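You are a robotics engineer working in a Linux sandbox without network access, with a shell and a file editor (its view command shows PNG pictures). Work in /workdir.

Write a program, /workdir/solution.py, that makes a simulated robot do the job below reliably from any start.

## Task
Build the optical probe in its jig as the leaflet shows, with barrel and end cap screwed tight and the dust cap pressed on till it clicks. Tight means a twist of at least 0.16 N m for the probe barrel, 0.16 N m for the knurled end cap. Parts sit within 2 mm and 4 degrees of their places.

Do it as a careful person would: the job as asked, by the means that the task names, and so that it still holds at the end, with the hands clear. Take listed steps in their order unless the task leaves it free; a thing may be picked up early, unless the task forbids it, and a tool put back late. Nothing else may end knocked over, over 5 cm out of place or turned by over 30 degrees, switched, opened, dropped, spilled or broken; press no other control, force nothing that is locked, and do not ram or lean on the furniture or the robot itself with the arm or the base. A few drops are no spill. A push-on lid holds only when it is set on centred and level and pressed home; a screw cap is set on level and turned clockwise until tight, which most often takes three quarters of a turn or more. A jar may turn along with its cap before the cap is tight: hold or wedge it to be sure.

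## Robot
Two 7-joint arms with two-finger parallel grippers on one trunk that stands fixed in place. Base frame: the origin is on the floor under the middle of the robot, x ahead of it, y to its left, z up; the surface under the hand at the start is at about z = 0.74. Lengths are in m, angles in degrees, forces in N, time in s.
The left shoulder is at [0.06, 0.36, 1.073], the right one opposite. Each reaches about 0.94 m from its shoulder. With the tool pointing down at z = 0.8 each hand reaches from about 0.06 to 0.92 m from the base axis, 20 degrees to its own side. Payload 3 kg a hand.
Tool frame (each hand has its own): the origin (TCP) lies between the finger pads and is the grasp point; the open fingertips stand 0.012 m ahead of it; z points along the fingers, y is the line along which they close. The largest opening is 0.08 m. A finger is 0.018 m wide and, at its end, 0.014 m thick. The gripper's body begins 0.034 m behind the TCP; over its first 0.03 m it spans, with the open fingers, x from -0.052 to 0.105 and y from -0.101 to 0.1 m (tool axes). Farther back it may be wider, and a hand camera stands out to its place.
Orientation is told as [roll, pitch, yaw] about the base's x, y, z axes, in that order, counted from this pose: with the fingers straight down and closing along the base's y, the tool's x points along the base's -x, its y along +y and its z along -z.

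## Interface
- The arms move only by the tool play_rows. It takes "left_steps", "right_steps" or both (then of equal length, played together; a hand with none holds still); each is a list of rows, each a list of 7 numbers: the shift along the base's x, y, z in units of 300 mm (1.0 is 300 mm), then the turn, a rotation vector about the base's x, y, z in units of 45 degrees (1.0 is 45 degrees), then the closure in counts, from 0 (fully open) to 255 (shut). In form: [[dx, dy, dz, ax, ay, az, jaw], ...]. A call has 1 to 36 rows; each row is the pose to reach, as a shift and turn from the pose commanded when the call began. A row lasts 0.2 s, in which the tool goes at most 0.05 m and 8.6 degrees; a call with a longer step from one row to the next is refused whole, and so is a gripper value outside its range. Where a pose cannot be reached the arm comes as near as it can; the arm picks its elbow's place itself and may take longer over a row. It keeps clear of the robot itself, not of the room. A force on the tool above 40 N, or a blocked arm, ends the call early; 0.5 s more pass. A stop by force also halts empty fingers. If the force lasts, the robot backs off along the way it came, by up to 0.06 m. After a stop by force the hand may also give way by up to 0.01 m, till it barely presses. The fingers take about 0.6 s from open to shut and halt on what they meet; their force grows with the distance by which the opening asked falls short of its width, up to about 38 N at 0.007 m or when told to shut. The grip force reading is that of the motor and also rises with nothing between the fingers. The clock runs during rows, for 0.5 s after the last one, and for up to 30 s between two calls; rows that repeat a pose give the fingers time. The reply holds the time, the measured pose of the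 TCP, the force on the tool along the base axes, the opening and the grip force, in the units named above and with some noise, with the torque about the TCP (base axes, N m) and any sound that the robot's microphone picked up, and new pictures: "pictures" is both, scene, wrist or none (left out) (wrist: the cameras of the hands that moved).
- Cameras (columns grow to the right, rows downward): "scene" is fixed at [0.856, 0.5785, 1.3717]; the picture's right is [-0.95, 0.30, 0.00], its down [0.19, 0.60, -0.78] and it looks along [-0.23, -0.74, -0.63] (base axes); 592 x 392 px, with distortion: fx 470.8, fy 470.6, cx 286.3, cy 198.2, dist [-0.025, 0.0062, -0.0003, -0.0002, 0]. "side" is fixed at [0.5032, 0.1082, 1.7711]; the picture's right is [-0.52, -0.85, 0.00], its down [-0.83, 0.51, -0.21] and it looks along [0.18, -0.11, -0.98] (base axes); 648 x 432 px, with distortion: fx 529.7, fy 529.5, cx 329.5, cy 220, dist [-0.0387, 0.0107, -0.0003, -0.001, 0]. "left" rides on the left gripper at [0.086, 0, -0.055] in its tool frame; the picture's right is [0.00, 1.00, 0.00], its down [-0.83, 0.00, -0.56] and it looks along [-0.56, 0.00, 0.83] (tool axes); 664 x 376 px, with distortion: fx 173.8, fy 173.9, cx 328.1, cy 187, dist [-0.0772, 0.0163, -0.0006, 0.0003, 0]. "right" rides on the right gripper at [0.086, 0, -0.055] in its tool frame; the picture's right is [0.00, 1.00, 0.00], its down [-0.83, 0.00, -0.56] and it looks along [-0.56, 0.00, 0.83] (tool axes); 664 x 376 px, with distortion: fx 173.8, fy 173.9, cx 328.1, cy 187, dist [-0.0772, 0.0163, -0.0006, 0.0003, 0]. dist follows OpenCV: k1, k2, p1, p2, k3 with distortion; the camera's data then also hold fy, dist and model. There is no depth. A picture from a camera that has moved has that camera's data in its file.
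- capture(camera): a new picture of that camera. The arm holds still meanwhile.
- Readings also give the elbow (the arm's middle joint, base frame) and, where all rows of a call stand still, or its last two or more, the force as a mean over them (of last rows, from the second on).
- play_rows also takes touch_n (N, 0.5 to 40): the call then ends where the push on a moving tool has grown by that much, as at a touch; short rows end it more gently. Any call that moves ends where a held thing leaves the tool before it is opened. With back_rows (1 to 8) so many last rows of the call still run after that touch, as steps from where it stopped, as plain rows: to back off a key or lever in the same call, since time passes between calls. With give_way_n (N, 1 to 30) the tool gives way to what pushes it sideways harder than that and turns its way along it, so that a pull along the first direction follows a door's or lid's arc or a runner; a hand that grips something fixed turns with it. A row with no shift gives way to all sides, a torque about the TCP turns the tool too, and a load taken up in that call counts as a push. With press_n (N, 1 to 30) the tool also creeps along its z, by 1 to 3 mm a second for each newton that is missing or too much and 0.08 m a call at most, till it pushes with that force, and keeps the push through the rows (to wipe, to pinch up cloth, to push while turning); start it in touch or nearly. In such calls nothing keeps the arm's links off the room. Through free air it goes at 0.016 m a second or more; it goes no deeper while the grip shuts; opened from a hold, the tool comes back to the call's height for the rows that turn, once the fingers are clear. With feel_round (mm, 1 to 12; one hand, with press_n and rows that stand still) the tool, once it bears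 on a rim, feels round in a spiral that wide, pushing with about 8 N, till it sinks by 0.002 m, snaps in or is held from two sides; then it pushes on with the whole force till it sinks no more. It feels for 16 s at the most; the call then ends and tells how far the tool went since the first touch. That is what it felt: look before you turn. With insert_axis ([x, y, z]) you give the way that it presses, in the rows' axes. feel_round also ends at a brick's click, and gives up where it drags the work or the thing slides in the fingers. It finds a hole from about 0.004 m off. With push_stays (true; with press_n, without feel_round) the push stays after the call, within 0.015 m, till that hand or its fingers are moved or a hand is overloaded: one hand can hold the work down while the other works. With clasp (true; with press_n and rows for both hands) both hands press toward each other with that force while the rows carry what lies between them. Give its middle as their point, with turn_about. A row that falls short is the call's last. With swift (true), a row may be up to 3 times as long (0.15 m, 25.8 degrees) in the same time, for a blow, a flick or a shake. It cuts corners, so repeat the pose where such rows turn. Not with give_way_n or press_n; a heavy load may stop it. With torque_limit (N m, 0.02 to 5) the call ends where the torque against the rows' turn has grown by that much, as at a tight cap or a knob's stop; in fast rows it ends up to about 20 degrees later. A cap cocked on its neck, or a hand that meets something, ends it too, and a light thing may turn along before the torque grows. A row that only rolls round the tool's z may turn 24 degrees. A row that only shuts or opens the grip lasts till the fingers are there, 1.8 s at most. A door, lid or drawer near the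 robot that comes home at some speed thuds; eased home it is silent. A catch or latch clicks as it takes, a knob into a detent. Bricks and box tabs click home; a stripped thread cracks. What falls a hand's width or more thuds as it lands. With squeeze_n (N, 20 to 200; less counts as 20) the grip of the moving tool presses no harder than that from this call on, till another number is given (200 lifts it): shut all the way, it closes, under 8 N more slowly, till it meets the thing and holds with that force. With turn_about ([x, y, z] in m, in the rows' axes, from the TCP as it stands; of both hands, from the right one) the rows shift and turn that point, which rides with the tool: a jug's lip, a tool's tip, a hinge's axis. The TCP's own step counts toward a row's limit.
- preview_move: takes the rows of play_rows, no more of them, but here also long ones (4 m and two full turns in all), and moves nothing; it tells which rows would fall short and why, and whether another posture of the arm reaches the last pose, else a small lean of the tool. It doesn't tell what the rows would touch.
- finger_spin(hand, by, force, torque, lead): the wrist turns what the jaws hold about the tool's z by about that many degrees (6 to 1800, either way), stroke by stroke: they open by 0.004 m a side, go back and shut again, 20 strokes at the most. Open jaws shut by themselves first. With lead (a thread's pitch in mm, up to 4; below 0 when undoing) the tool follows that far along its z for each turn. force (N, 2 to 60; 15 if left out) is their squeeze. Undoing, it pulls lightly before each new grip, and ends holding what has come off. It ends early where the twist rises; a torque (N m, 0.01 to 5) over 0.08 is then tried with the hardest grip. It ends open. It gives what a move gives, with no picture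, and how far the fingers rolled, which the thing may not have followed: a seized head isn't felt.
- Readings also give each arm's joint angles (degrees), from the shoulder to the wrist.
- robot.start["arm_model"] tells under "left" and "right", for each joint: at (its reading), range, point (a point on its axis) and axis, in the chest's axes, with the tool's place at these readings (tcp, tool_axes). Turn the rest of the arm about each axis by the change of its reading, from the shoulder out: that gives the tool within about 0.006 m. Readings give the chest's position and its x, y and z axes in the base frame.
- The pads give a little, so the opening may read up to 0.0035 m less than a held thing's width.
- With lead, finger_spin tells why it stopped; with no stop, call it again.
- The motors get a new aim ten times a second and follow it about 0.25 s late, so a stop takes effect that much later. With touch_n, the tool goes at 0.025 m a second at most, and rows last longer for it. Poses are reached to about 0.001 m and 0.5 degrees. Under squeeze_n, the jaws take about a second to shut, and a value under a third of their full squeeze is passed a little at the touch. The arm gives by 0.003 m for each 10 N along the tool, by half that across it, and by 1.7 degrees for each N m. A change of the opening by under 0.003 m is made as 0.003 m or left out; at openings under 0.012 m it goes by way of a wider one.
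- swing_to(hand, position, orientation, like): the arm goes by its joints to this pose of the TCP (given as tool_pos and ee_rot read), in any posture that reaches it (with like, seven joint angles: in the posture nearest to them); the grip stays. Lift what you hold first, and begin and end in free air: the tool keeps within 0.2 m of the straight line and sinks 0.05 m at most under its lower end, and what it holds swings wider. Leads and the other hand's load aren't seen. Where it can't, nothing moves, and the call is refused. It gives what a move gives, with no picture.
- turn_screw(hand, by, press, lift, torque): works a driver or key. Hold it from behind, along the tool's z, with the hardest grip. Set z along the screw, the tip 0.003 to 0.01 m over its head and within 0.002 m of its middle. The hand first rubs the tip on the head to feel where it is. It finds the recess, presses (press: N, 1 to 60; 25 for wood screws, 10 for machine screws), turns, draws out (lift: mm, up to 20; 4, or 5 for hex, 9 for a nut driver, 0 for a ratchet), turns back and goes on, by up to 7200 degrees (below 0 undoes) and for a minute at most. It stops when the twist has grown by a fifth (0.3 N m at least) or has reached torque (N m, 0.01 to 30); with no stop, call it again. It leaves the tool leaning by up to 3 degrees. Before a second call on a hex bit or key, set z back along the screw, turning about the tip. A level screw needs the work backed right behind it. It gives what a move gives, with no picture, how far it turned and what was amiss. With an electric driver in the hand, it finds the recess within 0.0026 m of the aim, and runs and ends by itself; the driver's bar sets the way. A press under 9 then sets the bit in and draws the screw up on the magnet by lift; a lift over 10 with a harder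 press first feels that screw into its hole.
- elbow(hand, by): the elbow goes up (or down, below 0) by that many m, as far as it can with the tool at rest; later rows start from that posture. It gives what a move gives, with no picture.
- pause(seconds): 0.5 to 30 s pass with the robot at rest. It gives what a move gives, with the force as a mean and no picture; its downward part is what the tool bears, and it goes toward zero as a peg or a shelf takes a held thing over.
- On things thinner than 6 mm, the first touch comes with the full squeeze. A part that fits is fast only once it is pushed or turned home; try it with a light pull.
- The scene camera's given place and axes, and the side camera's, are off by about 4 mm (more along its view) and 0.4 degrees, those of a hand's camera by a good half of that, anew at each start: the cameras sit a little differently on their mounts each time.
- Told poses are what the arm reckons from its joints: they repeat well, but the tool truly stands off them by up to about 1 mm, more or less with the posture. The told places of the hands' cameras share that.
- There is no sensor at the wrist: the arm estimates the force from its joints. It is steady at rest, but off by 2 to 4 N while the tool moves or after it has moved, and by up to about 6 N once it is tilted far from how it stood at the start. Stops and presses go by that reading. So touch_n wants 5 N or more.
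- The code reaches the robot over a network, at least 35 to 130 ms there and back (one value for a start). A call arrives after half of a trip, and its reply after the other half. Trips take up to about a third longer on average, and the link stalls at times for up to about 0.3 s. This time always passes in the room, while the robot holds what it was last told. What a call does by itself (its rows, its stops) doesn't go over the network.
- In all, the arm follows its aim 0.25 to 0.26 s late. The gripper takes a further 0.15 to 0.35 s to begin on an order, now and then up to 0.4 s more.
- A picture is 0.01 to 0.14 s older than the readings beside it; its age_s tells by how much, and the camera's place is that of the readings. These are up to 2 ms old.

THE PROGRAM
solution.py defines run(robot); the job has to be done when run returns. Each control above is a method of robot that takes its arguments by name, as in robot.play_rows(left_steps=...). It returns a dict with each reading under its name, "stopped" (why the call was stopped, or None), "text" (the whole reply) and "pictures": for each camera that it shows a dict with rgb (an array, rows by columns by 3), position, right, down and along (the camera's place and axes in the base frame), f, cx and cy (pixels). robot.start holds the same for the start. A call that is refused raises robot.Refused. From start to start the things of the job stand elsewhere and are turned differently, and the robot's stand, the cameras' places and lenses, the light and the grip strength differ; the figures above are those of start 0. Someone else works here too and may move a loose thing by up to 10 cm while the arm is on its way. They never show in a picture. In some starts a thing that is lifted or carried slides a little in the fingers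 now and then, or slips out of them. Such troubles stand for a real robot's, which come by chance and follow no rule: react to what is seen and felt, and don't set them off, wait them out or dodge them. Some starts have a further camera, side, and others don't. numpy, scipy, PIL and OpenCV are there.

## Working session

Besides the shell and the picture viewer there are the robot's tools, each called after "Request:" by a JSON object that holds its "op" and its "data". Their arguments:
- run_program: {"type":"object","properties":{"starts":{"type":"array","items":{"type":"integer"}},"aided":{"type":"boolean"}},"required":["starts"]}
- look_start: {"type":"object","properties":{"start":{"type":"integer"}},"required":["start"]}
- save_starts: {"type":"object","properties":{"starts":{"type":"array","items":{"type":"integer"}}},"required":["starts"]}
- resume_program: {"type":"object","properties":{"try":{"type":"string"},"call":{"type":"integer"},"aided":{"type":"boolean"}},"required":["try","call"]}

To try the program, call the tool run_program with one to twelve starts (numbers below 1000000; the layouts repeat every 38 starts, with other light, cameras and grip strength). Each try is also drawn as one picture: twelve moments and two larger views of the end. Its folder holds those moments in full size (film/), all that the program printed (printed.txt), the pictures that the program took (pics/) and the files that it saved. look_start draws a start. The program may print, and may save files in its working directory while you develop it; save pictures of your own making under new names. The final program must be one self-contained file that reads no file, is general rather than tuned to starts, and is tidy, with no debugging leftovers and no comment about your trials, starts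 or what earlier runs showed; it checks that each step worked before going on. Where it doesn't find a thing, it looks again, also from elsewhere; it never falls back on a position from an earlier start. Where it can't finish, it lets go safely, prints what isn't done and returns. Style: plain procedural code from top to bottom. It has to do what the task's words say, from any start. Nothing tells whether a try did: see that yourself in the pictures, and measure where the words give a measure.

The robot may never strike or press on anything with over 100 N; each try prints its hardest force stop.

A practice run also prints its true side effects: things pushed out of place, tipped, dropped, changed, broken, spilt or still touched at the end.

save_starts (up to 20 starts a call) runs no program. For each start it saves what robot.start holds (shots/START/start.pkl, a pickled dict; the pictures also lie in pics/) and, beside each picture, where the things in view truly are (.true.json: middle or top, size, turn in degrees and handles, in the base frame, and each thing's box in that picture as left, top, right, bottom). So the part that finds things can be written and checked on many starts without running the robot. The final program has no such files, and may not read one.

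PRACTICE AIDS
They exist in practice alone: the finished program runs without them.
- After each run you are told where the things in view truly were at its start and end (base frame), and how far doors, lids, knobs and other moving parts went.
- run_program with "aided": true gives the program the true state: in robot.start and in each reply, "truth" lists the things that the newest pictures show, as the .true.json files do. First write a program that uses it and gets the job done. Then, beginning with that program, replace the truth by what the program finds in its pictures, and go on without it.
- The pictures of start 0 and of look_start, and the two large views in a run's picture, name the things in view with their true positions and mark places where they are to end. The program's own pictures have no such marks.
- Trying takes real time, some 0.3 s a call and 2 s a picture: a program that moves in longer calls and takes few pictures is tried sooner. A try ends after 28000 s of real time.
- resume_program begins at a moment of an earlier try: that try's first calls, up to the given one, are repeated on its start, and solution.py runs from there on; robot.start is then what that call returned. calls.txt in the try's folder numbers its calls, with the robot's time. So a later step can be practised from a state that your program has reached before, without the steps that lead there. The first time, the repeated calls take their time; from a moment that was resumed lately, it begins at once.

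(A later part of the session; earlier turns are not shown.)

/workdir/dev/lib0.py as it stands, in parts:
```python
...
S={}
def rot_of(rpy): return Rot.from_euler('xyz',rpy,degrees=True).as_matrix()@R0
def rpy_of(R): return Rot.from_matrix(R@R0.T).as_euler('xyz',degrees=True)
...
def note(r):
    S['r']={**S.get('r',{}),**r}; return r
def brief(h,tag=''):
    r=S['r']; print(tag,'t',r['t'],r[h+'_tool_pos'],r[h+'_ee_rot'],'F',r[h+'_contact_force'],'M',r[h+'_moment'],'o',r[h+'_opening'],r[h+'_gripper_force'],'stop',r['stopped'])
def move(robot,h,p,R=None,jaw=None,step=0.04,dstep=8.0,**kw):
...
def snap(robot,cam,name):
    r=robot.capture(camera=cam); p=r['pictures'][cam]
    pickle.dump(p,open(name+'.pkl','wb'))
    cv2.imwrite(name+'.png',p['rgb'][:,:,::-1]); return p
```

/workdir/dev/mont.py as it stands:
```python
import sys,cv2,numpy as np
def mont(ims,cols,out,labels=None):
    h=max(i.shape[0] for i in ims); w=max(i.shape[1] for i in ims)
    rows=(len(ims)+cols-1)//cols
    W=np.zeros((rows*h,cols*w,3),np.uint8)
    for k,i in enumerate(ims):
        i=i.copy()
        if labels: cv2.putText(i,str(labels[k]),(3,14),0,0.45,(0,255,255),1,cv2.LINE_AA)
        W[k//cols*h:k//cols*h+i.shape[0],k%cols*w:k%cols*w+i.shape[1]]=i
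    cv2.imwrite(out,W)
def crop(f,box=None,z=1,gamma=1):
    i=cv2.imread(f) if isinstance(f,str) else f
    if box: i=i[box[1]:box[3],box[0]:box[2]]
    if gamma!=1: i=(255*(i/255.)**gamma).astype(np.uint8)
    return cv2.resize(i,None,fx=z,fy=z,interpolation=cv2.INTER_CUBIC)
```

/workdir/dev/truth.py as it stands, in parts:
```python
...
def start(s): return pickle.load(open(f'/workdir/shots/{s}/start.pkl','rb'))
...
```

View /workdir/view/a.png

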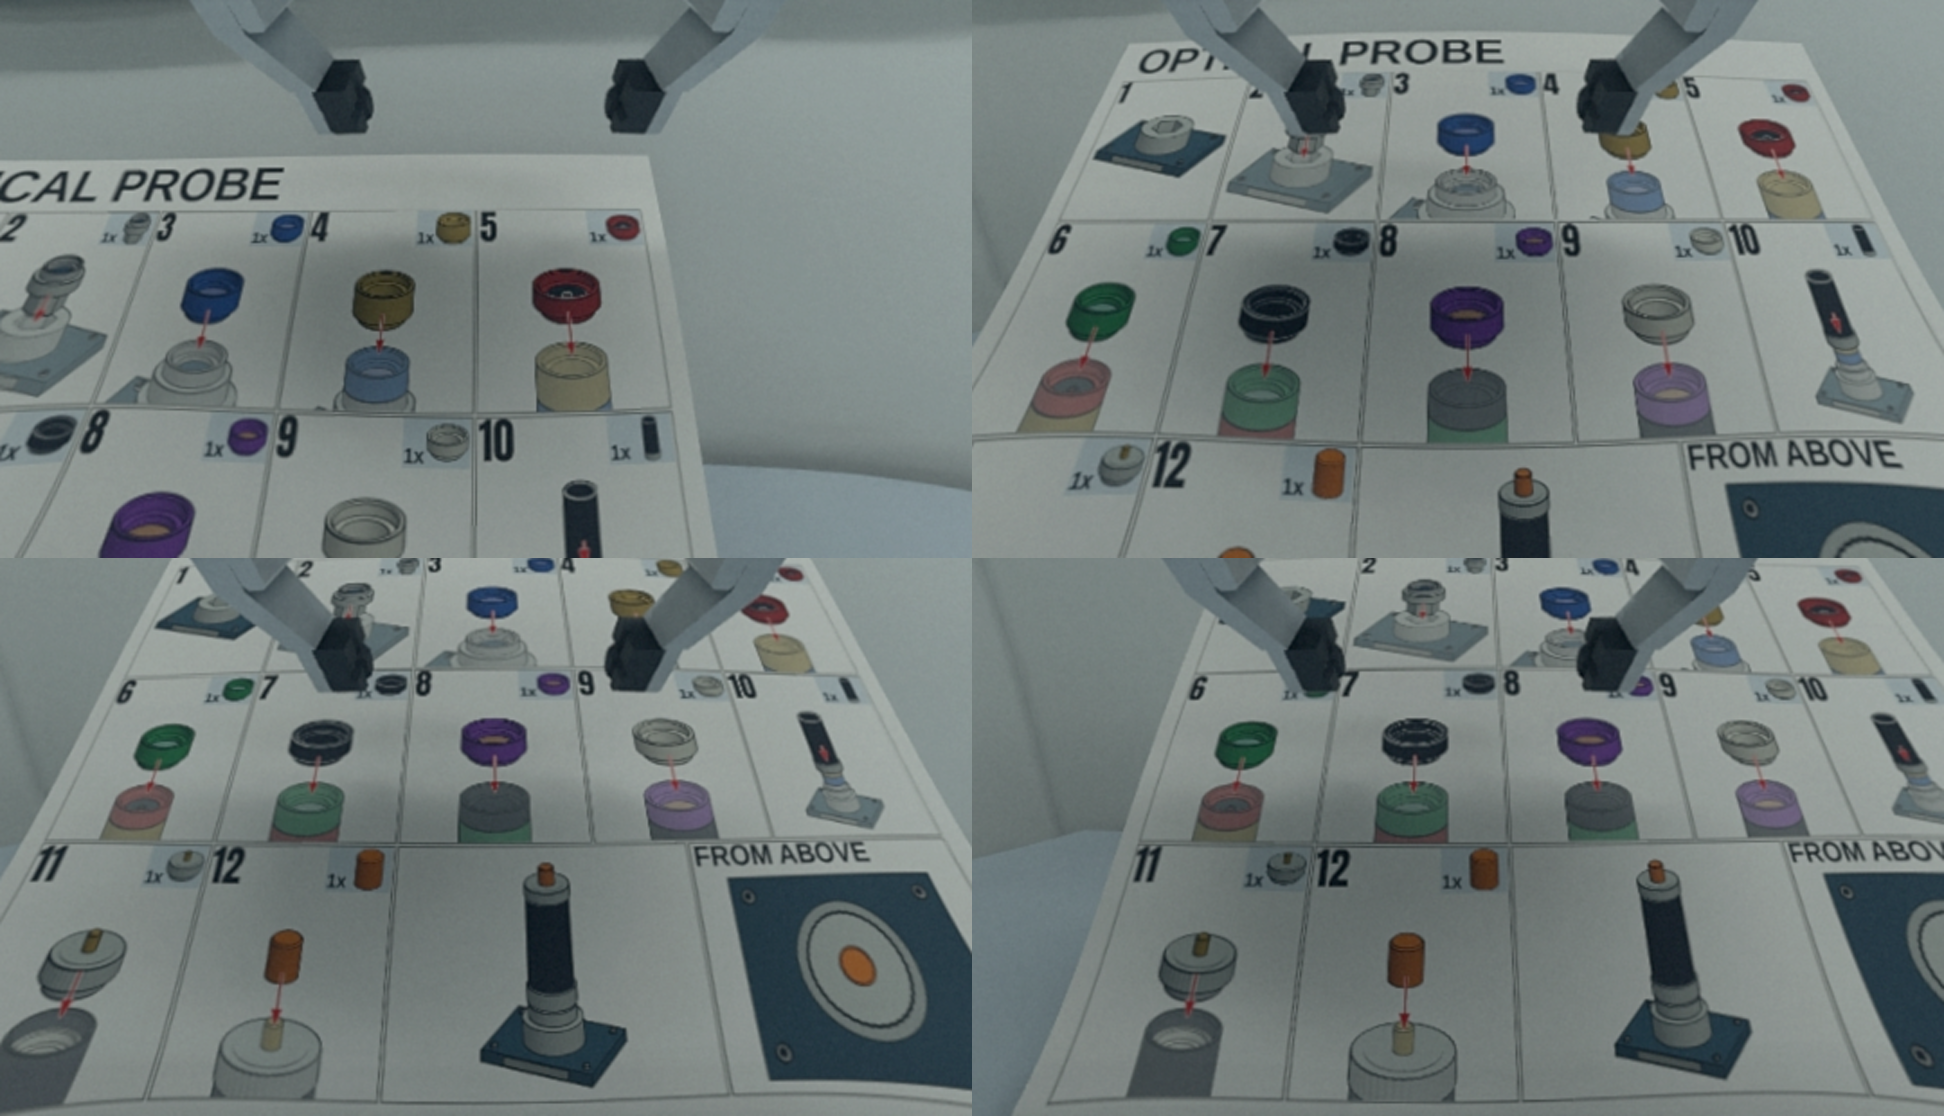

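View /workdir/view/b.png

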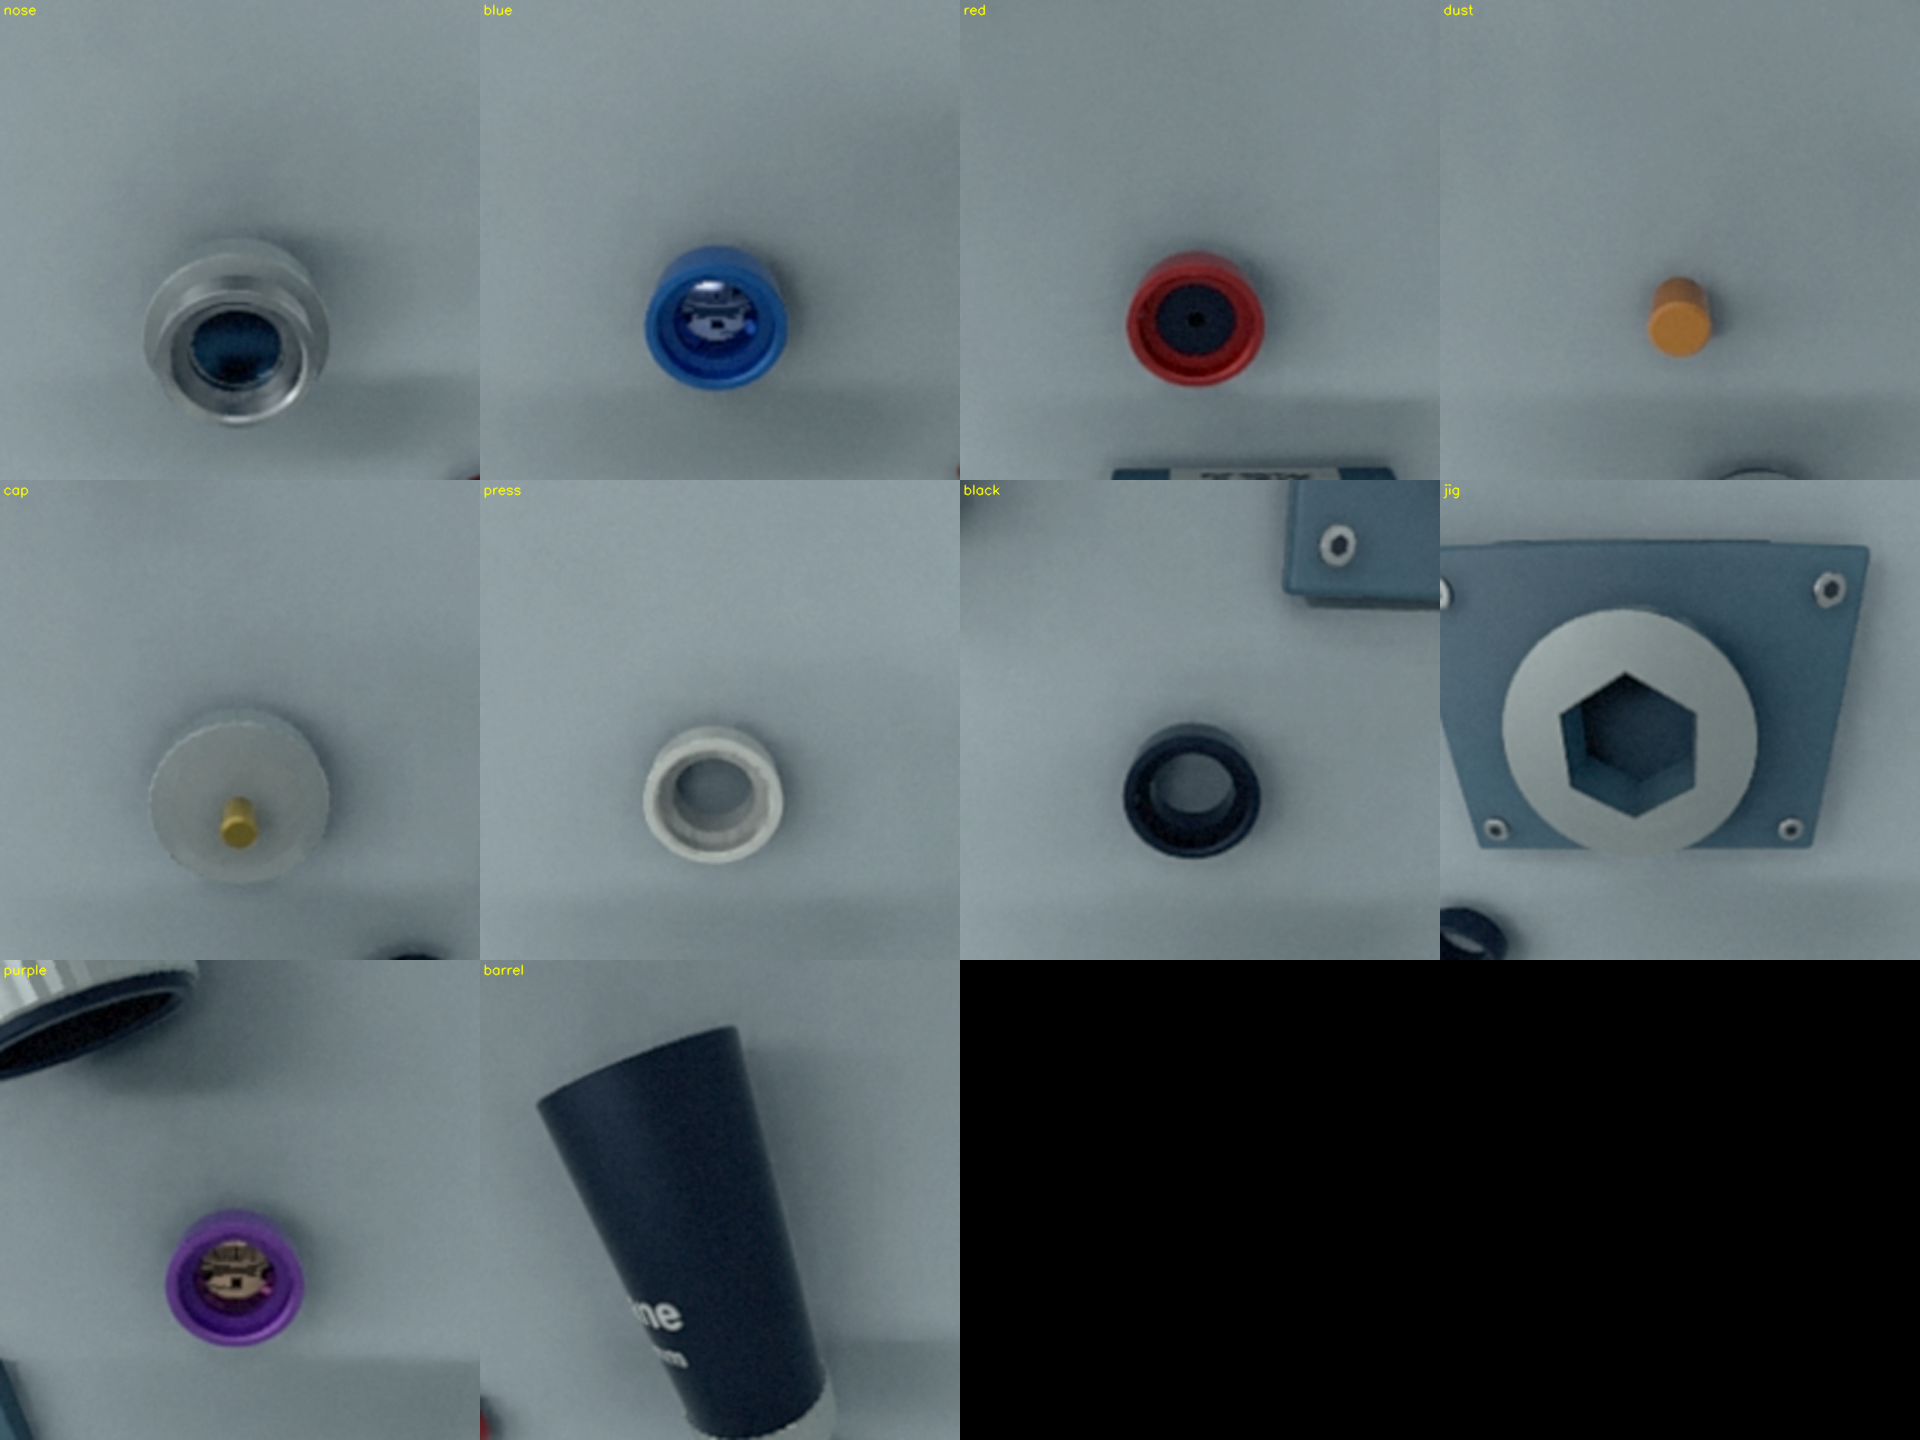

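```bash
cd /workdir; cat dev/lib0.py > solution.py; cat >> solution.py <<'E'
def grip(robot,h,jaw,**kw):
    S['jaw'+h]=jaw
    return note(robot.play_rows(**{h+'_steps':[[0,0,0,0,0,0,jaw]]*2},**kw))
def run(robot):
    note(robot.start)
    T={t['name']:t for t in robot.start['truth']}
    h='right'
    d=np.array([0.6,-0.8,0]); up=np.array([0,0,1.])
    RL=np.column_stack([up,np.cross(d,up),d])
    P=np.array([0.58,-0.12,1.02])
    def lpos(dist,dz): return P-d*dist+up*dz-RL@np.array([0.086,0,-0.055])
    r=note(robot.swing_to(hand='left',position=list(lpos(0.25,-0.01)),orientation=list(rpy_of(RL)))); print(r['text'])
    RR=rot_of([0,0,127])
    for n,z in [('probe nose',0.788),('blue lens cell',0.76),('pressure ring',0.758),('knurled end cap',0.759),('dust cap',0.76)]:
        c=T[n]['centre']; tag=n.split()[0]
        move(robot,h,[c[0],c[1],0.88],rot_of([0,0,0]),0)
        move(robot,h,[c[0],c[1],z],rot_of([0,0,0]),0); brief(h,n)
        r=grip(robot,h,255); brief(h,n)
        snap(robot,h,tag+'_grasp')
        move(robot,h,[c[0],c[1],0.9],rot_of([0,0,0])); brief(h,n)
        snap(robot,h,tag+'_held')
        move(robot,h,P,RR); brief(h,n)
        for k,dz in enumerate([-0.012,-0.06]):
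            move(robot,'left',lpos(0.085 if k==0 else 0.06,dz),RL); brief('left')
            note(robot.pause(seconds=0.5))
            snap(robot,'left',f'{tag}_side{k}'); pickle.dump({a:b for a,b in S['r'].items() if a!='pictures'},open(f'{tag}_side{k}_r.pkl','wb'))
        move(robot,'left',lpos(0.25,-0.01),RL)
        move(robot,h,[c[0],c[1],0.9],rot_of([0,0,0]))
        move(robot,h,[c[0],c[1],z+0.01],rot_of([0,0,0]))
        r=move(robot,h,[c[0],c[1],z-0.005],rot_of([0,0,0]),touch_n=5); brief(h,n)
        if tag=='probe': print(r['text'])
        grip(robot,h,0); brief(h,n)
        move(robot,h,[c[0],c[1],0.88],rot_of([0,0,0]))
    for jaw in (0,128,255):
        move(robot,h,[0.5,-0.52,0.77],rot_of([0,0,0]),jaw); grip(robot,h,jaw)
        snap(robot,h,f'fingers{jaw}')
        r=move(robot,h,[0.5,-0.52,0.73],rot_of([0,0,0]),touch_n=5); brief(h,'table')
    move(robot,h,[0.5,-0.52,0.9],rot_of([0,0,0]),0)
E
```

```text
(no output)
```

Request:
{"op": "run_program", "data": {"starts": [2], "aided": true}}

```text
start 2: the program ran to its end; ended at 150 s after 109 calls; force stops 1, the hardest at 40 N; side effects: none; picture: runs/004_start2/film.png
truly, at the start (base frame, m): probe nose middle [0.435, -0.245, 0.764], turned -156.0 degrees; blue lens cell middle [0.488, -0.407, 0.751], turned 138.0 degrees; spacer tube middle [0.644, 0.326, 0.753], turned 101.0 degrees; red aperture stop middle [0.541, -0.124, 0.749], turned 50.0 degrees; green lens cell middle [0.629, 0.187, 0.75], turned 83.0 degrees; black baffle ring middle [0.757, -0.183, 0.749], turned -142.0 degrees; purple filter cell middle [0.579, 0.049, 0.749], turned -103.0 degrees; pressure ring middle [0.715, -0.47, 0.749], turned -19.0 degrees; probe barrel middle [0.461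, 0.0, 0.765], turned -162.0 degrees; knurled end cap middle [0.662, -0.26, 0.757], turned 156.0 degrees; dust cap middle [0.566, -0.293, 0.75], turned -170.0 degrees; probe leaflet middle [0.949, 0.01, 0.873], turned -84.0 degrees
truly, at the end (base frame, m): probe nose middle [0.435, -0.244, 0.764], turned -156.0 degrees; blue lens cell middle [0.488, -0.407, 0.751], turned 136.0 degrees; spacer tube middle [0.644, 0.326, 0.753], turned 101.0 degrees; red aperture stop middle [0.541, -0.124, 0.749], turned 50.0 degrees; green lens cell middle [0.629, 0.187, 0.75], turned 83.0 degrees; black baffle ring middle [0.757, -0.183, 0.749], turned -142.0 degrees; purple filter cell middle [0.579, 0.049, 0.749], turned -103.0 degrees; pressure ring middle [0.677, -0.37, 0.749], turned 18.0 degrees; probe barrel middle [0.461, 0.0, 0.765], turned -162.0 degrees; knurled end cap middle [0.661, -0.258, 0.757], turned 155.0 degrees; dust cap middle [0.567, -0.27, 0.75], turned -151.0 degrees
stop None
knurled end cap t 109.4 [0.6627, -0.2599, 0.7583] [0.0, -0.1, 0.3] F [0.7, -0.3, 1.6] M [-0.02, 0.09, -0.11] o 0.0497 23.6 stop stopped in row 1 (right hand): the force on the tool changed by as much as was asked; the commanded pose now lies on the row's line, as far along as the tool got
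knurled end cap t 110.9 [0.6622, -0.2598, 0.7583] [-0.1, -0.1, -0.2] F [0.7, 0.5, 1.7] M [-0.07, 0.11, -0.08] o 0.0797 0.0 stop None
dust cap t 115.2 [0.5666, -0.292, 0.7598] [-0.4, 0.3, -0.2] F [-0.4, 0.5, 0.4] M [-0.06, 0.31, 0.0] o 0.0797 0.2 stop None
dust cap t 116.8 [0.5663, -0.292, 0.7596] [-0.4, 0.3, -0.2] F [-0.6, 0.4, 0.0] M [-0.03, 0.27, -0.02] o 0.0173 23.3 stop None
dust cap t 118.4 [0.5658, -0.2941, 0.9003] [-0.1, 0.1, 0.3] F [0.0, 0.6, -0.6] M [-0.12, 0.17, -0.02] o 0.0175 22.9 stop None
dust cap t 119.8 [0.5688, -0.2541, 0.927] [-0.2, 0.1, 29.0] F [0.5, 0.8, -0.3] M [-0.14, 0.19, -0.01] o 0.0 18.6 stop stopped in row 4 (right hand): the held thing left the tool; the commanded pose is now the measured one
 t 122.2 [0.5616, -0.0943, 0.9219] [84.3, 90.0, -148.9] F [-2.1, -2.3, 3.6] M [1.04, 0.33, -0.1] o 0.0799 0.0 stop None
 t 124.5 [0.5766, -0.1166, 0.8738] [154.7, 89.9, -78.5] F [-2.4, -1.4, 2.3] M [0.86, 0.38, 0.03] o 0.0799 0.0 stop None
dust cap t 132.1 [0.5664, -0.2932, 0.7723] [0.2, -0.2, 0.1] F [0.4, 0.8, 1.5] M [0.06, 0.2, -0.11] o 0.0 18.7 stop stopped in row 1 (right hand): the force on the tool changed by as much as was asked; the commanded pose now lies on the row's line, as far along as the tool got
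dust cap t 133.9 [0.5659, -0.2933, 0.7719] [0.2, -0.2, 0.1] F [0.0, 1.2, -0.4] M [-0.04, 0.17, -0.12] o 0.0799 0.0 stop None
table t 140.1 [0.5003, -0.52, 0.7522] [0.0, 0.1, -0.2] F [1.2, -0.2, 1.0] M [-0.07, 0.3, -0.26] o 0.0799 0.1 stop stopped in row 1 (right hand): the force on the tool changed by as much as was asked; the commanded pose now lies on the row's line, as far along as the tool got
table t 144.2 [0.4999, -0.5207, 0.7522] [0.0, 0.1, 0.3] F [0.4, -0.1, -0.9] M [0.0, 0.24, 0.06] o 0.0401 0.0 stop stopped in row 1 (right hand): the force on the tool passed its limit at 40 N (the readings are from after the stop); the commanded pose is now the measured one
table t 148.4 [0.5003, -0.5198, 0.7521] [0.0, -0.1, 0.0] F [1.0, 1.3, -0.1] M [-0.12, 0.21, -0.08] o 0.0 18.2 stop stopped in row 2 (right hand): the force on the tool changed by as much as was asked; the commanded pose now lies on the row's line, as far along as the tool got
```

```bash
cd /workdir; cut -c1-260 runs/004_start2/printed.txt | grep -v -e elbow -e chest -e "joint angles" | sed 's/; the commanded pose.*//' | head -80
python3 -c "
import sys; sys.path.insert(0,'dev')
from mont import *
d='runs/004_start2/'
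ns=['probe','blue','knurled']
mont([crop(d+f'{n}_{k}.png',(208,0,448,160) if 'side' in k else (208,160,448,320),2.6,0.7) for k in ['side0','side1','held'] for n in ns],3,'view/b.png')
"
```

```text
t: 4.4
left_tool_pos: [0.4628, 0.036, 0.9243]
left_ee_rot: [35.7, 90.0, 162.7]
left_contact_force: [-0.4, -1.8, 1.7]
left_moment: [0.63, 0.04, -0.09]
left_opening: 0.0799
left_gripper_force: 0.0
right_tool_pos: [0.6226, -0.2405, 1.007]
right_ee_rot: [0.1, 0.1, 0.0]
right_contact_force: [-0.3, 0.9, 0.7]
right_moment: [-0.13, -0.08, -0.13]
right_opening: 0.0799
right_gripper_force: 0.0
probe nose t 7.4 [0.4348, -0.2449, 0.7877] [0.0, 0.2, 0.0] F [0.0, 0.4, 1.6] M [0.0, 0.22, -0.18] o 0.0799 0.1 stop None
probe nose t 9.5 [0.4352, -0.2451, 0.7877] [0.0, 0.1, 0.0] F [0.0, 1.3, 1.5] M [-0.07, 0.22, -0.12] o 0.048 23.0 stop None
probe nose t 10.8 [0.4354, -0.2448, 0.9003] [0.0, 0.2, 0.0] F [1.1, -0.1, -1.8] M [0.0, 0.34, -0.08] o 0.048 23.1 stop None
probe nose t 14.9 [0.5798, -0.12, 1.0195] [-0.1, -0.2, 126.6] F [-0.3, -0.2, -0.8] M [0.09, 0.06, -0.08] o 0.048 23.1 stop None
 t 16.5 [0.5619, -0.0958, 0.9214] [84.8, 90.0, -148.3] F [-1.4, -0.2, 3.5] M [0.7, 0.47, -0.17] o 0.0799 0.0 stop None
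 t 18.8 [0.5772, -0.1155, 0.8739] [148.5, 90.0, -84.6] F [-1.9, -2.5, 2.5] M [0.61, 0.22, 0.04] o 0.0799 0.1 stop None
probe nose t 29.3 [0.4353, -0.2449, 0.7875] [0.0, 0.0, -0.1] F [-0.6, -0.2, -1.0] M [-0.08, 0.02, -0.17] o 0.048 23.0 stop stopped in row 1 (right hand): the force on the tool changed by as much as was asked
t: 29.3
left_tool_pos: [0.4637, 0.0351, 0.925]
left_ee_rot: [38.2, 90.0, 165.1]
left_contact_force: [-2.0, -3.4, 3.0]
left_moment: [0.78, 0.34, -0.02]
left_opening: 0.0799
left_gripper_force: 0.1
right_tool_pos: [0.4353, -0.2449, 0.7875]
right_ee_rot: [0.0, 0.0, -0.1]
right_contact_force: [-0.6, -0.2, -1.0]
right_moment: [-0.08, 0.02, -0.17]
right_opening: 0.048
right_gripper_force: 23.0
right joints allow a turn about the tool's z of: [150.0, -270.0]
stopped in row 1 (right hand): the force on the tool changed by as much as was asked
probe nose t 30.7 [0.4355, -0.2449, 0.7876] [0.0, 0.0, -0.1] F [-0.2, -0.2, 0.0] M [-0.05, 0.13, -0.13] o 0.0799 0.2 stop None
blue lens cell t 35.0 [0.4883, -0.4069, 0.7609] [-0.1, 0.0, 0.2] F [-0.2, -0.3, 1.0] M [0.05, 0.19, -0.18] o 0.0799 0.0 stop None
blue lens cell t 36.6 [0.488, -0.4067, 0.7605] [-0.1, -0.1, -0.2] F [-0.3, -0.3, 0.4] M [-0.06, 0.08, -0.25] o 0.0386 23.2 stop None
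blue lens cell t 38.2 [0.4875, -0.4069, 0.8991] [0.0, 0.1, -0.1] F [0.1, 0.5, -0.3] M [-0.17, 0.06, -0.15] o 0.0386 23.3 stop None
blue lens cell t 42.3 [0.5808, -0.1204, 1.0206] [0.0, -0.2, 127.0] F [0.5, 0.1, 0.1] M [-0.05, 0.11, -0.25] o 0.0386 23.2 stop None
 t 43.9 [0.562, -0.0964, 0.921] [131.6, 90.0, -101.6] F [-2.0, -1.1, 3.3] M [0.86, 0.32, -0.21] o 0.0799 0.1 stop None
 t 46.5 [0.5771, -0.1159, 0.874] [115.7, 90.0, -117.4] F [-1.8, -2.5, 2.1] M [0.7, 0.32, 0.08] o 0.0799 0.0 stop None
blue lens cell t 56.2 [0.488, -0.407, 0.7598] [-0.1, 0.0, 0.1] F [-0.6, 1.1, -0.1] M [-0.09, 0.19, -0.1] o 0.0384 22.4 stop stopped in row 1 (right hand): the force on the tool changed by as much as was asked
blue lens cell t 57.8 [0.4881, -0.407, 0.7598] [-0.1, 0.0, 0.1] F [-0.6, 1.1, 0.1] M [-0.12, 0.2, -0.07] o 0.0799 0.1 stop None
pressure ring t 62.5 [0.7149, -0.4702, 0.7581] [-0.1, -0.1, 0.1] F [0.7, 0.5, 1.2] M [-0.14, 0.47, -0.12] o 0.0799 0.1 stop None
pressure ring t 64.3 [0.7145, -0.4702, 0.7577] [-0.1, -0.1, 0.1] F [0.9, 0.2, 1.0] M [-0.18, 0.37, -0.13] o 0.0386 23.2 stop None
pressure ring t 66.1 [0.7147, -0.47, 0.9005] [0.0, 0.1, 0.1] F [-0.4, 0.0, -0.1] M [0.11, 0.25, -0.3] o 0.0386 23.4 stop None
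pressure ring t 68.1 [0.666, -0.3427, 0.9433] [0.0, 0.2, 46.6] F [1.6, 0.6, 0.0] M [-0.02, 0.34, -0.03] o 0.0 17.5 stop stopped in row 6 (right hand): the held thing left the tool
 t 69.8 [0.5615, -0.0961, 0.922] [137.2, 90.0, -96.1] F [-1.5, -1.7, 3.3] M [0.68, 0.41, -0.08] o 0.0799 0.0 stop None
 t 72.1 [0.5773, -0.1159, 0.8744] [155.2, 89.9, -78.0] F [-0.2, -2.0, 2.1] M [0.62, 0.28, -0.21] o 0.0799 0.0 stop None
pressure ring t 80.1 [0.7146, -0.4699, 0.7522] [0.0, -0.1, -0.2] F [0.2, 0.6, 1.0] M [-0.12, 0.29, -0.24] o 0.0 18.3 stop stopped in row 1 (right hand): the force on the tool changed by as much as was asked
pressure ring t 81.7 [0.7146, -0.47, 0.7523] [0.0, -0.1, -0.2] F [0.1, 0.5, 0.8] M [-0.14, 0.27, -0.25] o 0.0799 0.1 stop None
knurled end cap t 86.4 [0.6624, -0.2604, 0.7586] [0.1, 0.3, 0.2] F [-0.8, 1.4, 1.3] M [-0.14, -0.01, -0.2] o 0.0799 0.0 stop None
knurled end cap t 88.4 [0.6622, -0.2605, 0.7583] [0.1, 0.3, 0.2] F [-0.9, 1.5, 1.0] M [-0.04, 0.05, -0.19] o 0.0499 23.1 stop None
knurled end cap t 90.0 [0.6613, -0.2601, 0.8998] [0.1, -0.2, -0.3] F [1.0, 0.5, -0.6] M [-0.1, 0.34, -0.14] o 0.0499 23.0 stop None
knurled end cap t 94.0 [0.5802, -0.119, 1.0209] [-0.2, -0.2, 127.0] F [0.9, 0.4, -1.6] M [0.08, 0.1, -0.2] o 0.0499 23.4 stop None
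 t 96.4 [0.5615, -0.095, 0.9218] [88.2, 90.0, -144.9] F [-3.6, -2.9, 1.4] M [0.67, 0.21, -0.08] o 0.0799 0.1 stop None
 t 98.8 [0.5767, -0.1163, 0.8734] [118.7, 90.0, -114.5] F [-3.1, -1.5, 2.4] M [0.7, 0.5, -0.01] o 0.0799 0.0 stop None
knurled end cap t 109.4 [0.6627, -0.2599, 0.7583] [0.0, -0.1, 0.3] F [0.7, -0.3, 1.6] M [-0.02, 0.09, -0.11] o 0.0497 23.6 stop stopped in row 1 (right hand): the force on the tool changed by as much as was asked
knurled end cap t 110.9 [0.6622, -0.2598, 0.7583] [-0.1, -0.1, -0.2] F [0.7, 0.5, 1.7] M [-0.07, 0.11, -0.08] o 0.0797 0.0 stop None
dust cap t 115.2 [0.5666, -0.292, 0.7598] [-0.4, 0.3, -0.2] F [-0.4, 0.5, 0.4] M [-0.06, 0.31, 0.0] o 0.0797 0.2 stop None
dust cap t 116.8 [0.5663, -0.292, 0.7596] [-0.4, 0.3, -0.2] F [-0.6, 0.4, 0.0] M [-0.03, 0.27, -0.02] o 0.0173 23.3 stop None
dust cap t 118.4 [0.5658, -0.2941, 0.9003] [-0.1, 0.1, 0.3] F [0.0, 0.6, -0.6] M [-0.12, 0.17, -0.02] o 0.0175 22.9 stop None
dust cap t 119.8 [0.5688, -0.2541, 0.927] [-0.2, 0.1, 29.0] F [0.5, 0.8, -0.3] M [-0.14, 0.19, -0.01] o 0.0 18.6 stop stopped in row 4 (right hand): the held thing left the tool
 t 122.2 [0.5616, -0.0943, 0.9219] [84.3, 90.0, -148.9] F [-2.1, -2.3, 3.6] M [1.04, 0.33, -0.1] o 0.0799 0.0 stop None
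 t 124.5 [0.5766, -0.1166, 0.8738] [154.7, 89.9, -78.5] F [-2.4, -1.4, 2.3] M [0.86, 0.38, 0.03] o 0.0799 0.0 stop None
dust cap t 132.1 [0.5664, -0.2932, 0.7723] [0.2, -0.2, 0.1] F [0.4, 0.8, 1.5] M [0.06, 0.2, -0.11] o 0.0 18.7 stop stopped in row 1 (right hand): the force on the tool changed by as much as was asked
dust cap t 133.9 [0.5659, -0.2933, 0.7719] [0.2, -0.2, 0.1] F [0.0, 1.2, -0.4] M [-0.04, 0.17, -0.12] o 0.0799 0.0 stop None
table t 140.1 [0.5003, -0.52, 0.7522] [0.0, 0.1, -0.2] F [1.2, -0.2, 1.0] M [-0.07, 0.3, -0.26] o 0.0799 0.1 stop stopped in row 1 (right hand): the force on the tool changed by as much as was asked
table t 144.2 [0.4999, -0.5207, 0.7522] [0.0, 0.1, 0.3] F [0.4, -0.1, -0.9] M [0.0, 0.24, 0.06] o 0.0401 0.0 stop stopped in row 1 (right hand): the force on the tool passed its limit at 40 N (the readings are from after the stop)
table t 148.4 [0.5003, -0.5198, 0.7521] [0.0, -0.1, 0.0] F [1.0, 1.3, -0.1] M [-0.12, 0.21, -0.08] o 0.0 18.2 stop stopped in row 2 (right hand): the force on the tool changed by as much as was asked
```

View /workdir/view/b.png

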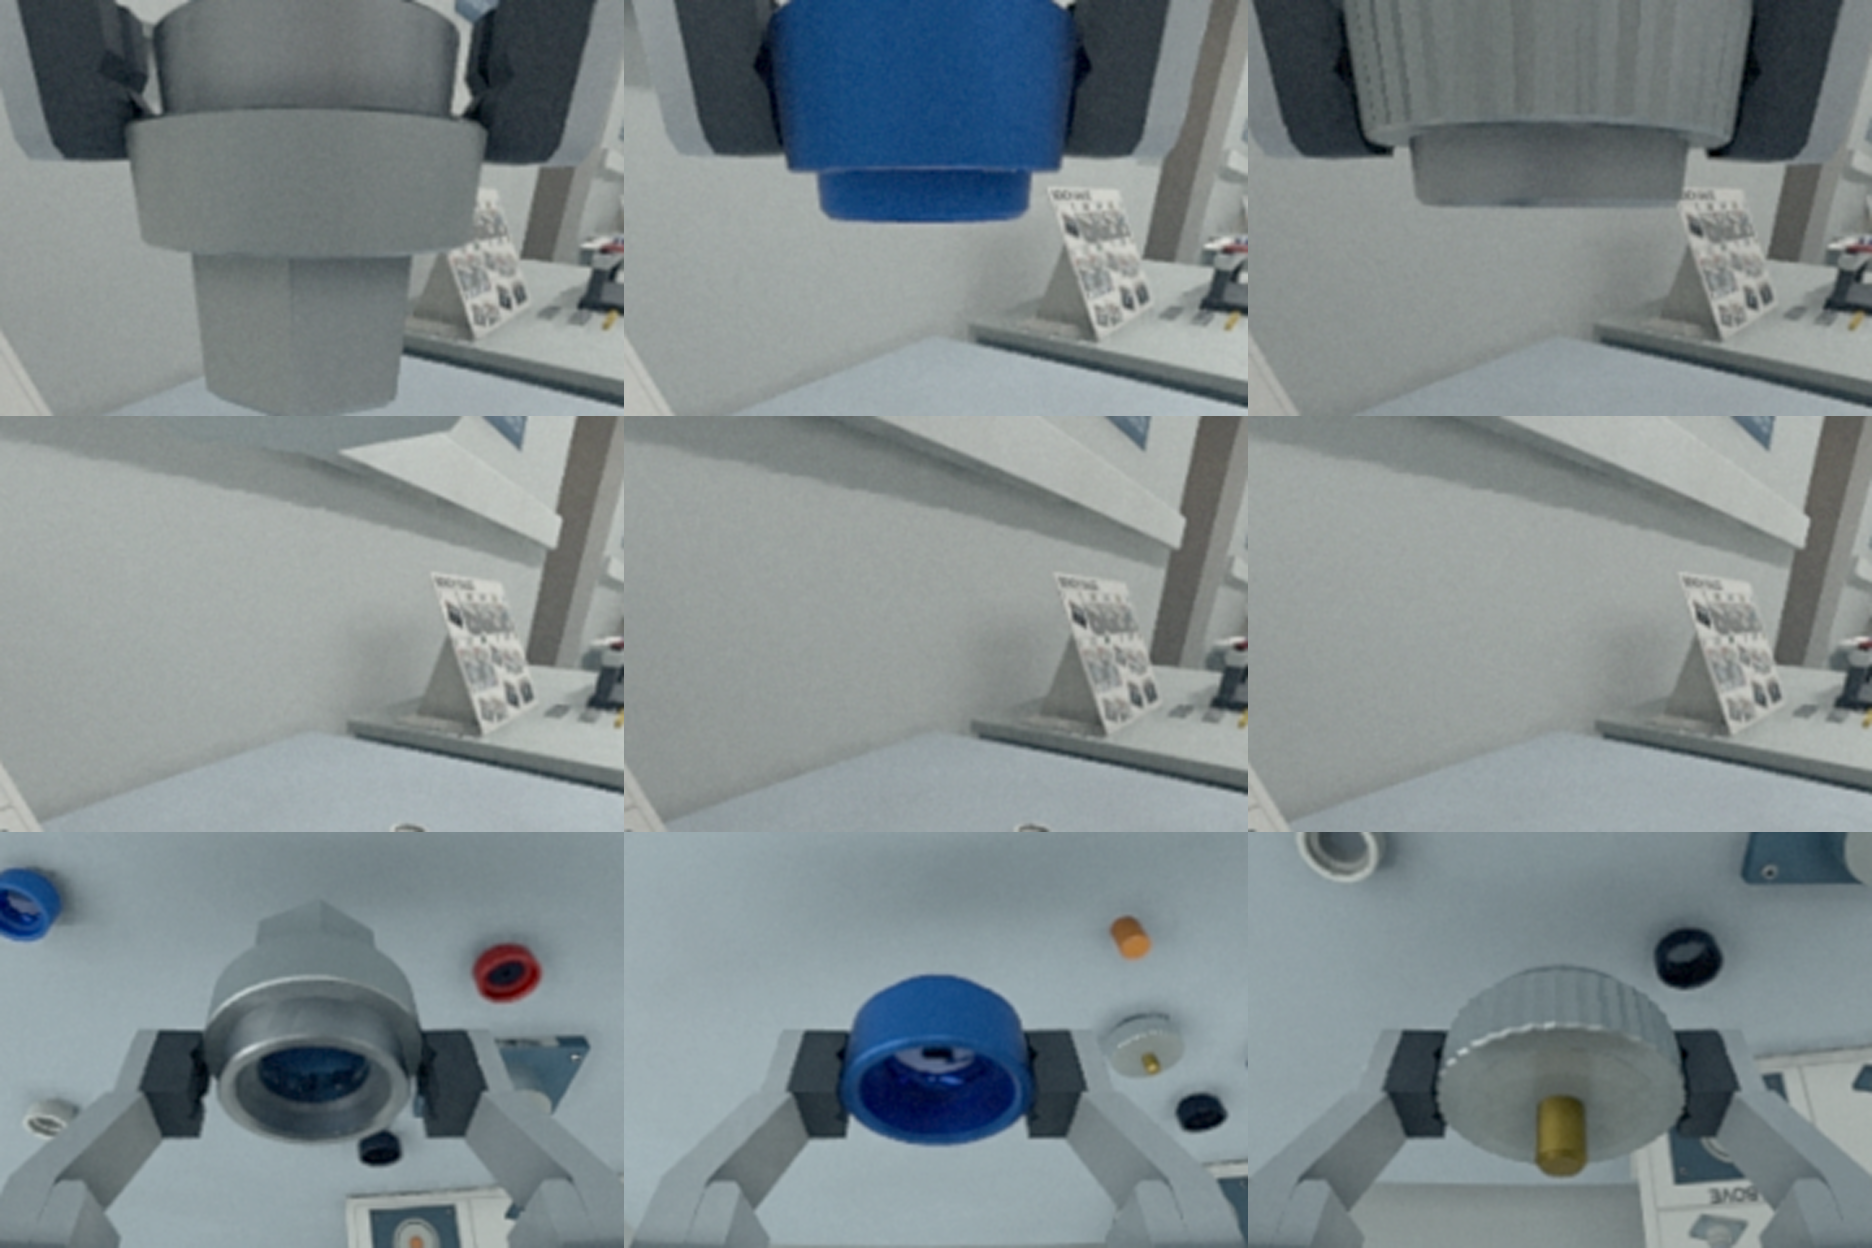

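```bash
cd /workdir; cat > dev/cam.py <<'E'
import numpy as np, cv2, pickle
def project(c,P):
    P=np.asarray(P,float)-c['position']
    z=P@c['along']; x=P@c['right']/z; y=P@c['down']/z
    k1,k2,p1,p2,k3=c['dist']; r=x*x+y*y; g=1+r*(k1+r*(k2+r*k3))
    return np.stack([c['cx']+c['f']*(x*g+2*p1*x*y+p2*(r+2*x*x)),c['cy']+c['fy']*(y*g+p1*(r+2*y*y)+2*p2*x*y)],-1)
def plane_view(c,o,u,v,nu,nv,res):
    a=(np.arange(nu)-nu/2+.5)*res; b=(np.arange(nv)-nv/2+.5)*res
    P=np.asarray(o)+a[None,:,None]*np.asarray(u)+b[:,None,None]*np.asarray(v)
    m=project(c,P).astype(np.float32)
    return cv2.remap(c['rgb'],m[...,0],m[...,1],cv2.INTER_CUBIC)
def load(f): return pickle.load(open(f,'rb'))
def grid(im,res,step=0.005):
    im=im.copy(); h,w=im.shape[:2]; n=int(round(step/res))
    for k in range(-20,21):
        x=w//2+k*n; y=h//2+k*n
        cv2.line(im,(x,0),(x,8),(0,255,255)); cv2.line(im,(0,y),(8,y),(0,255,255))
        for j in range(-20,21): cv2.circle(im,(x,h//2+j*n),1,(0,0,255),-1)
        cv2.putText(im,str(int(round(k*step*1000))),(x-8,20),0,0.35,(0,255,255)); cv2.putText(im,str(int(round(-k*step*1000))),(10,y+3),0,0.35,(0,255,255))
    return im
E
python3 -c "
import sys; sys.path.insert(0,'dev')
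from mont import *
from cam import *
d='runs/004_start2/'
ims=[]
for n in ['probe','blue','knurled']:
    c=load(d+n+'_side0.pkl'); r=load(d+n+'_side0_r.pkl'); o=np.array(r['right_tool_pos']); print(o,c['position'])
    im=plane_view(c,o-[0,0,0.02],[-0.8,-0.6,0],[0,0,-1],640,720,0.0001)[:,:,::-1]
    ims.append(grid(crop(im,None,1,0.7),0.0001))
mont(ims,3,'view/b.png')
"
```

```text
[ 0.5801 -0.12    1.0197] [ 0.5299 -0.0524  1.0074]
[ 0.5806 -0.1202  1.0204] [ 0.53   -0.0527  1.0072]
[ 0.5803 -0.1192  1.0205] [ 0.5294 -0.0515  1.0075]
```

View /workdir/view/b.png

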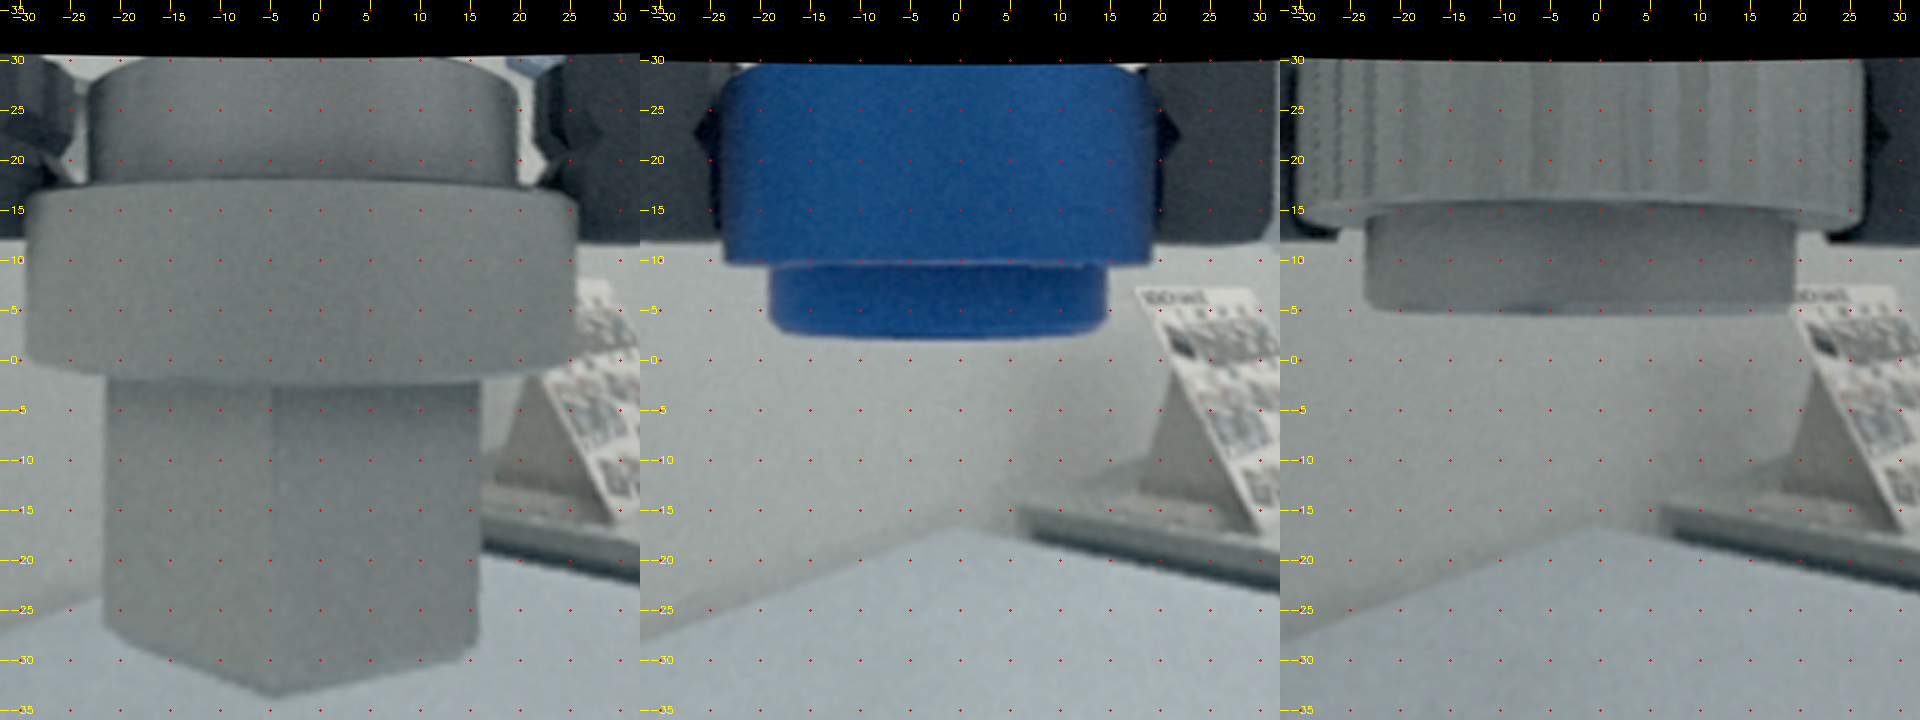

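```bash
cd /workdir; python3 -c "
import sys; sys.path.insert(0,'dev')
from mont import *
from cam import *
d='runs/003_start2/'
ims=[]
for z in [0.775,0.752]:
  for n in ['jig_a','jig_b','purple_a']:
    c=load(d+n+'.pkl'); print(c['position'])
    im=plane_view(c,[0.675,-0.075,z],[0,-1,0],[-1,0,0],640,560,0.00025)[:,:,::-1]
    ims.append(grid(crop(im,None,1,0.7),0.00025,0.01))
mont(ims,3,'view/b.png')
"
```

```text
[ 0.5958 -0.0916  0.917 ]
[ 0.6253 -0.0908  0.8758]
[0.4951 0.0467 0.9163]
[ 0.5958 -0.0916  0.917 ]
[ 0.6253 -0.0908  0.8758]
[0.4951 0.0467 0.9163]
```

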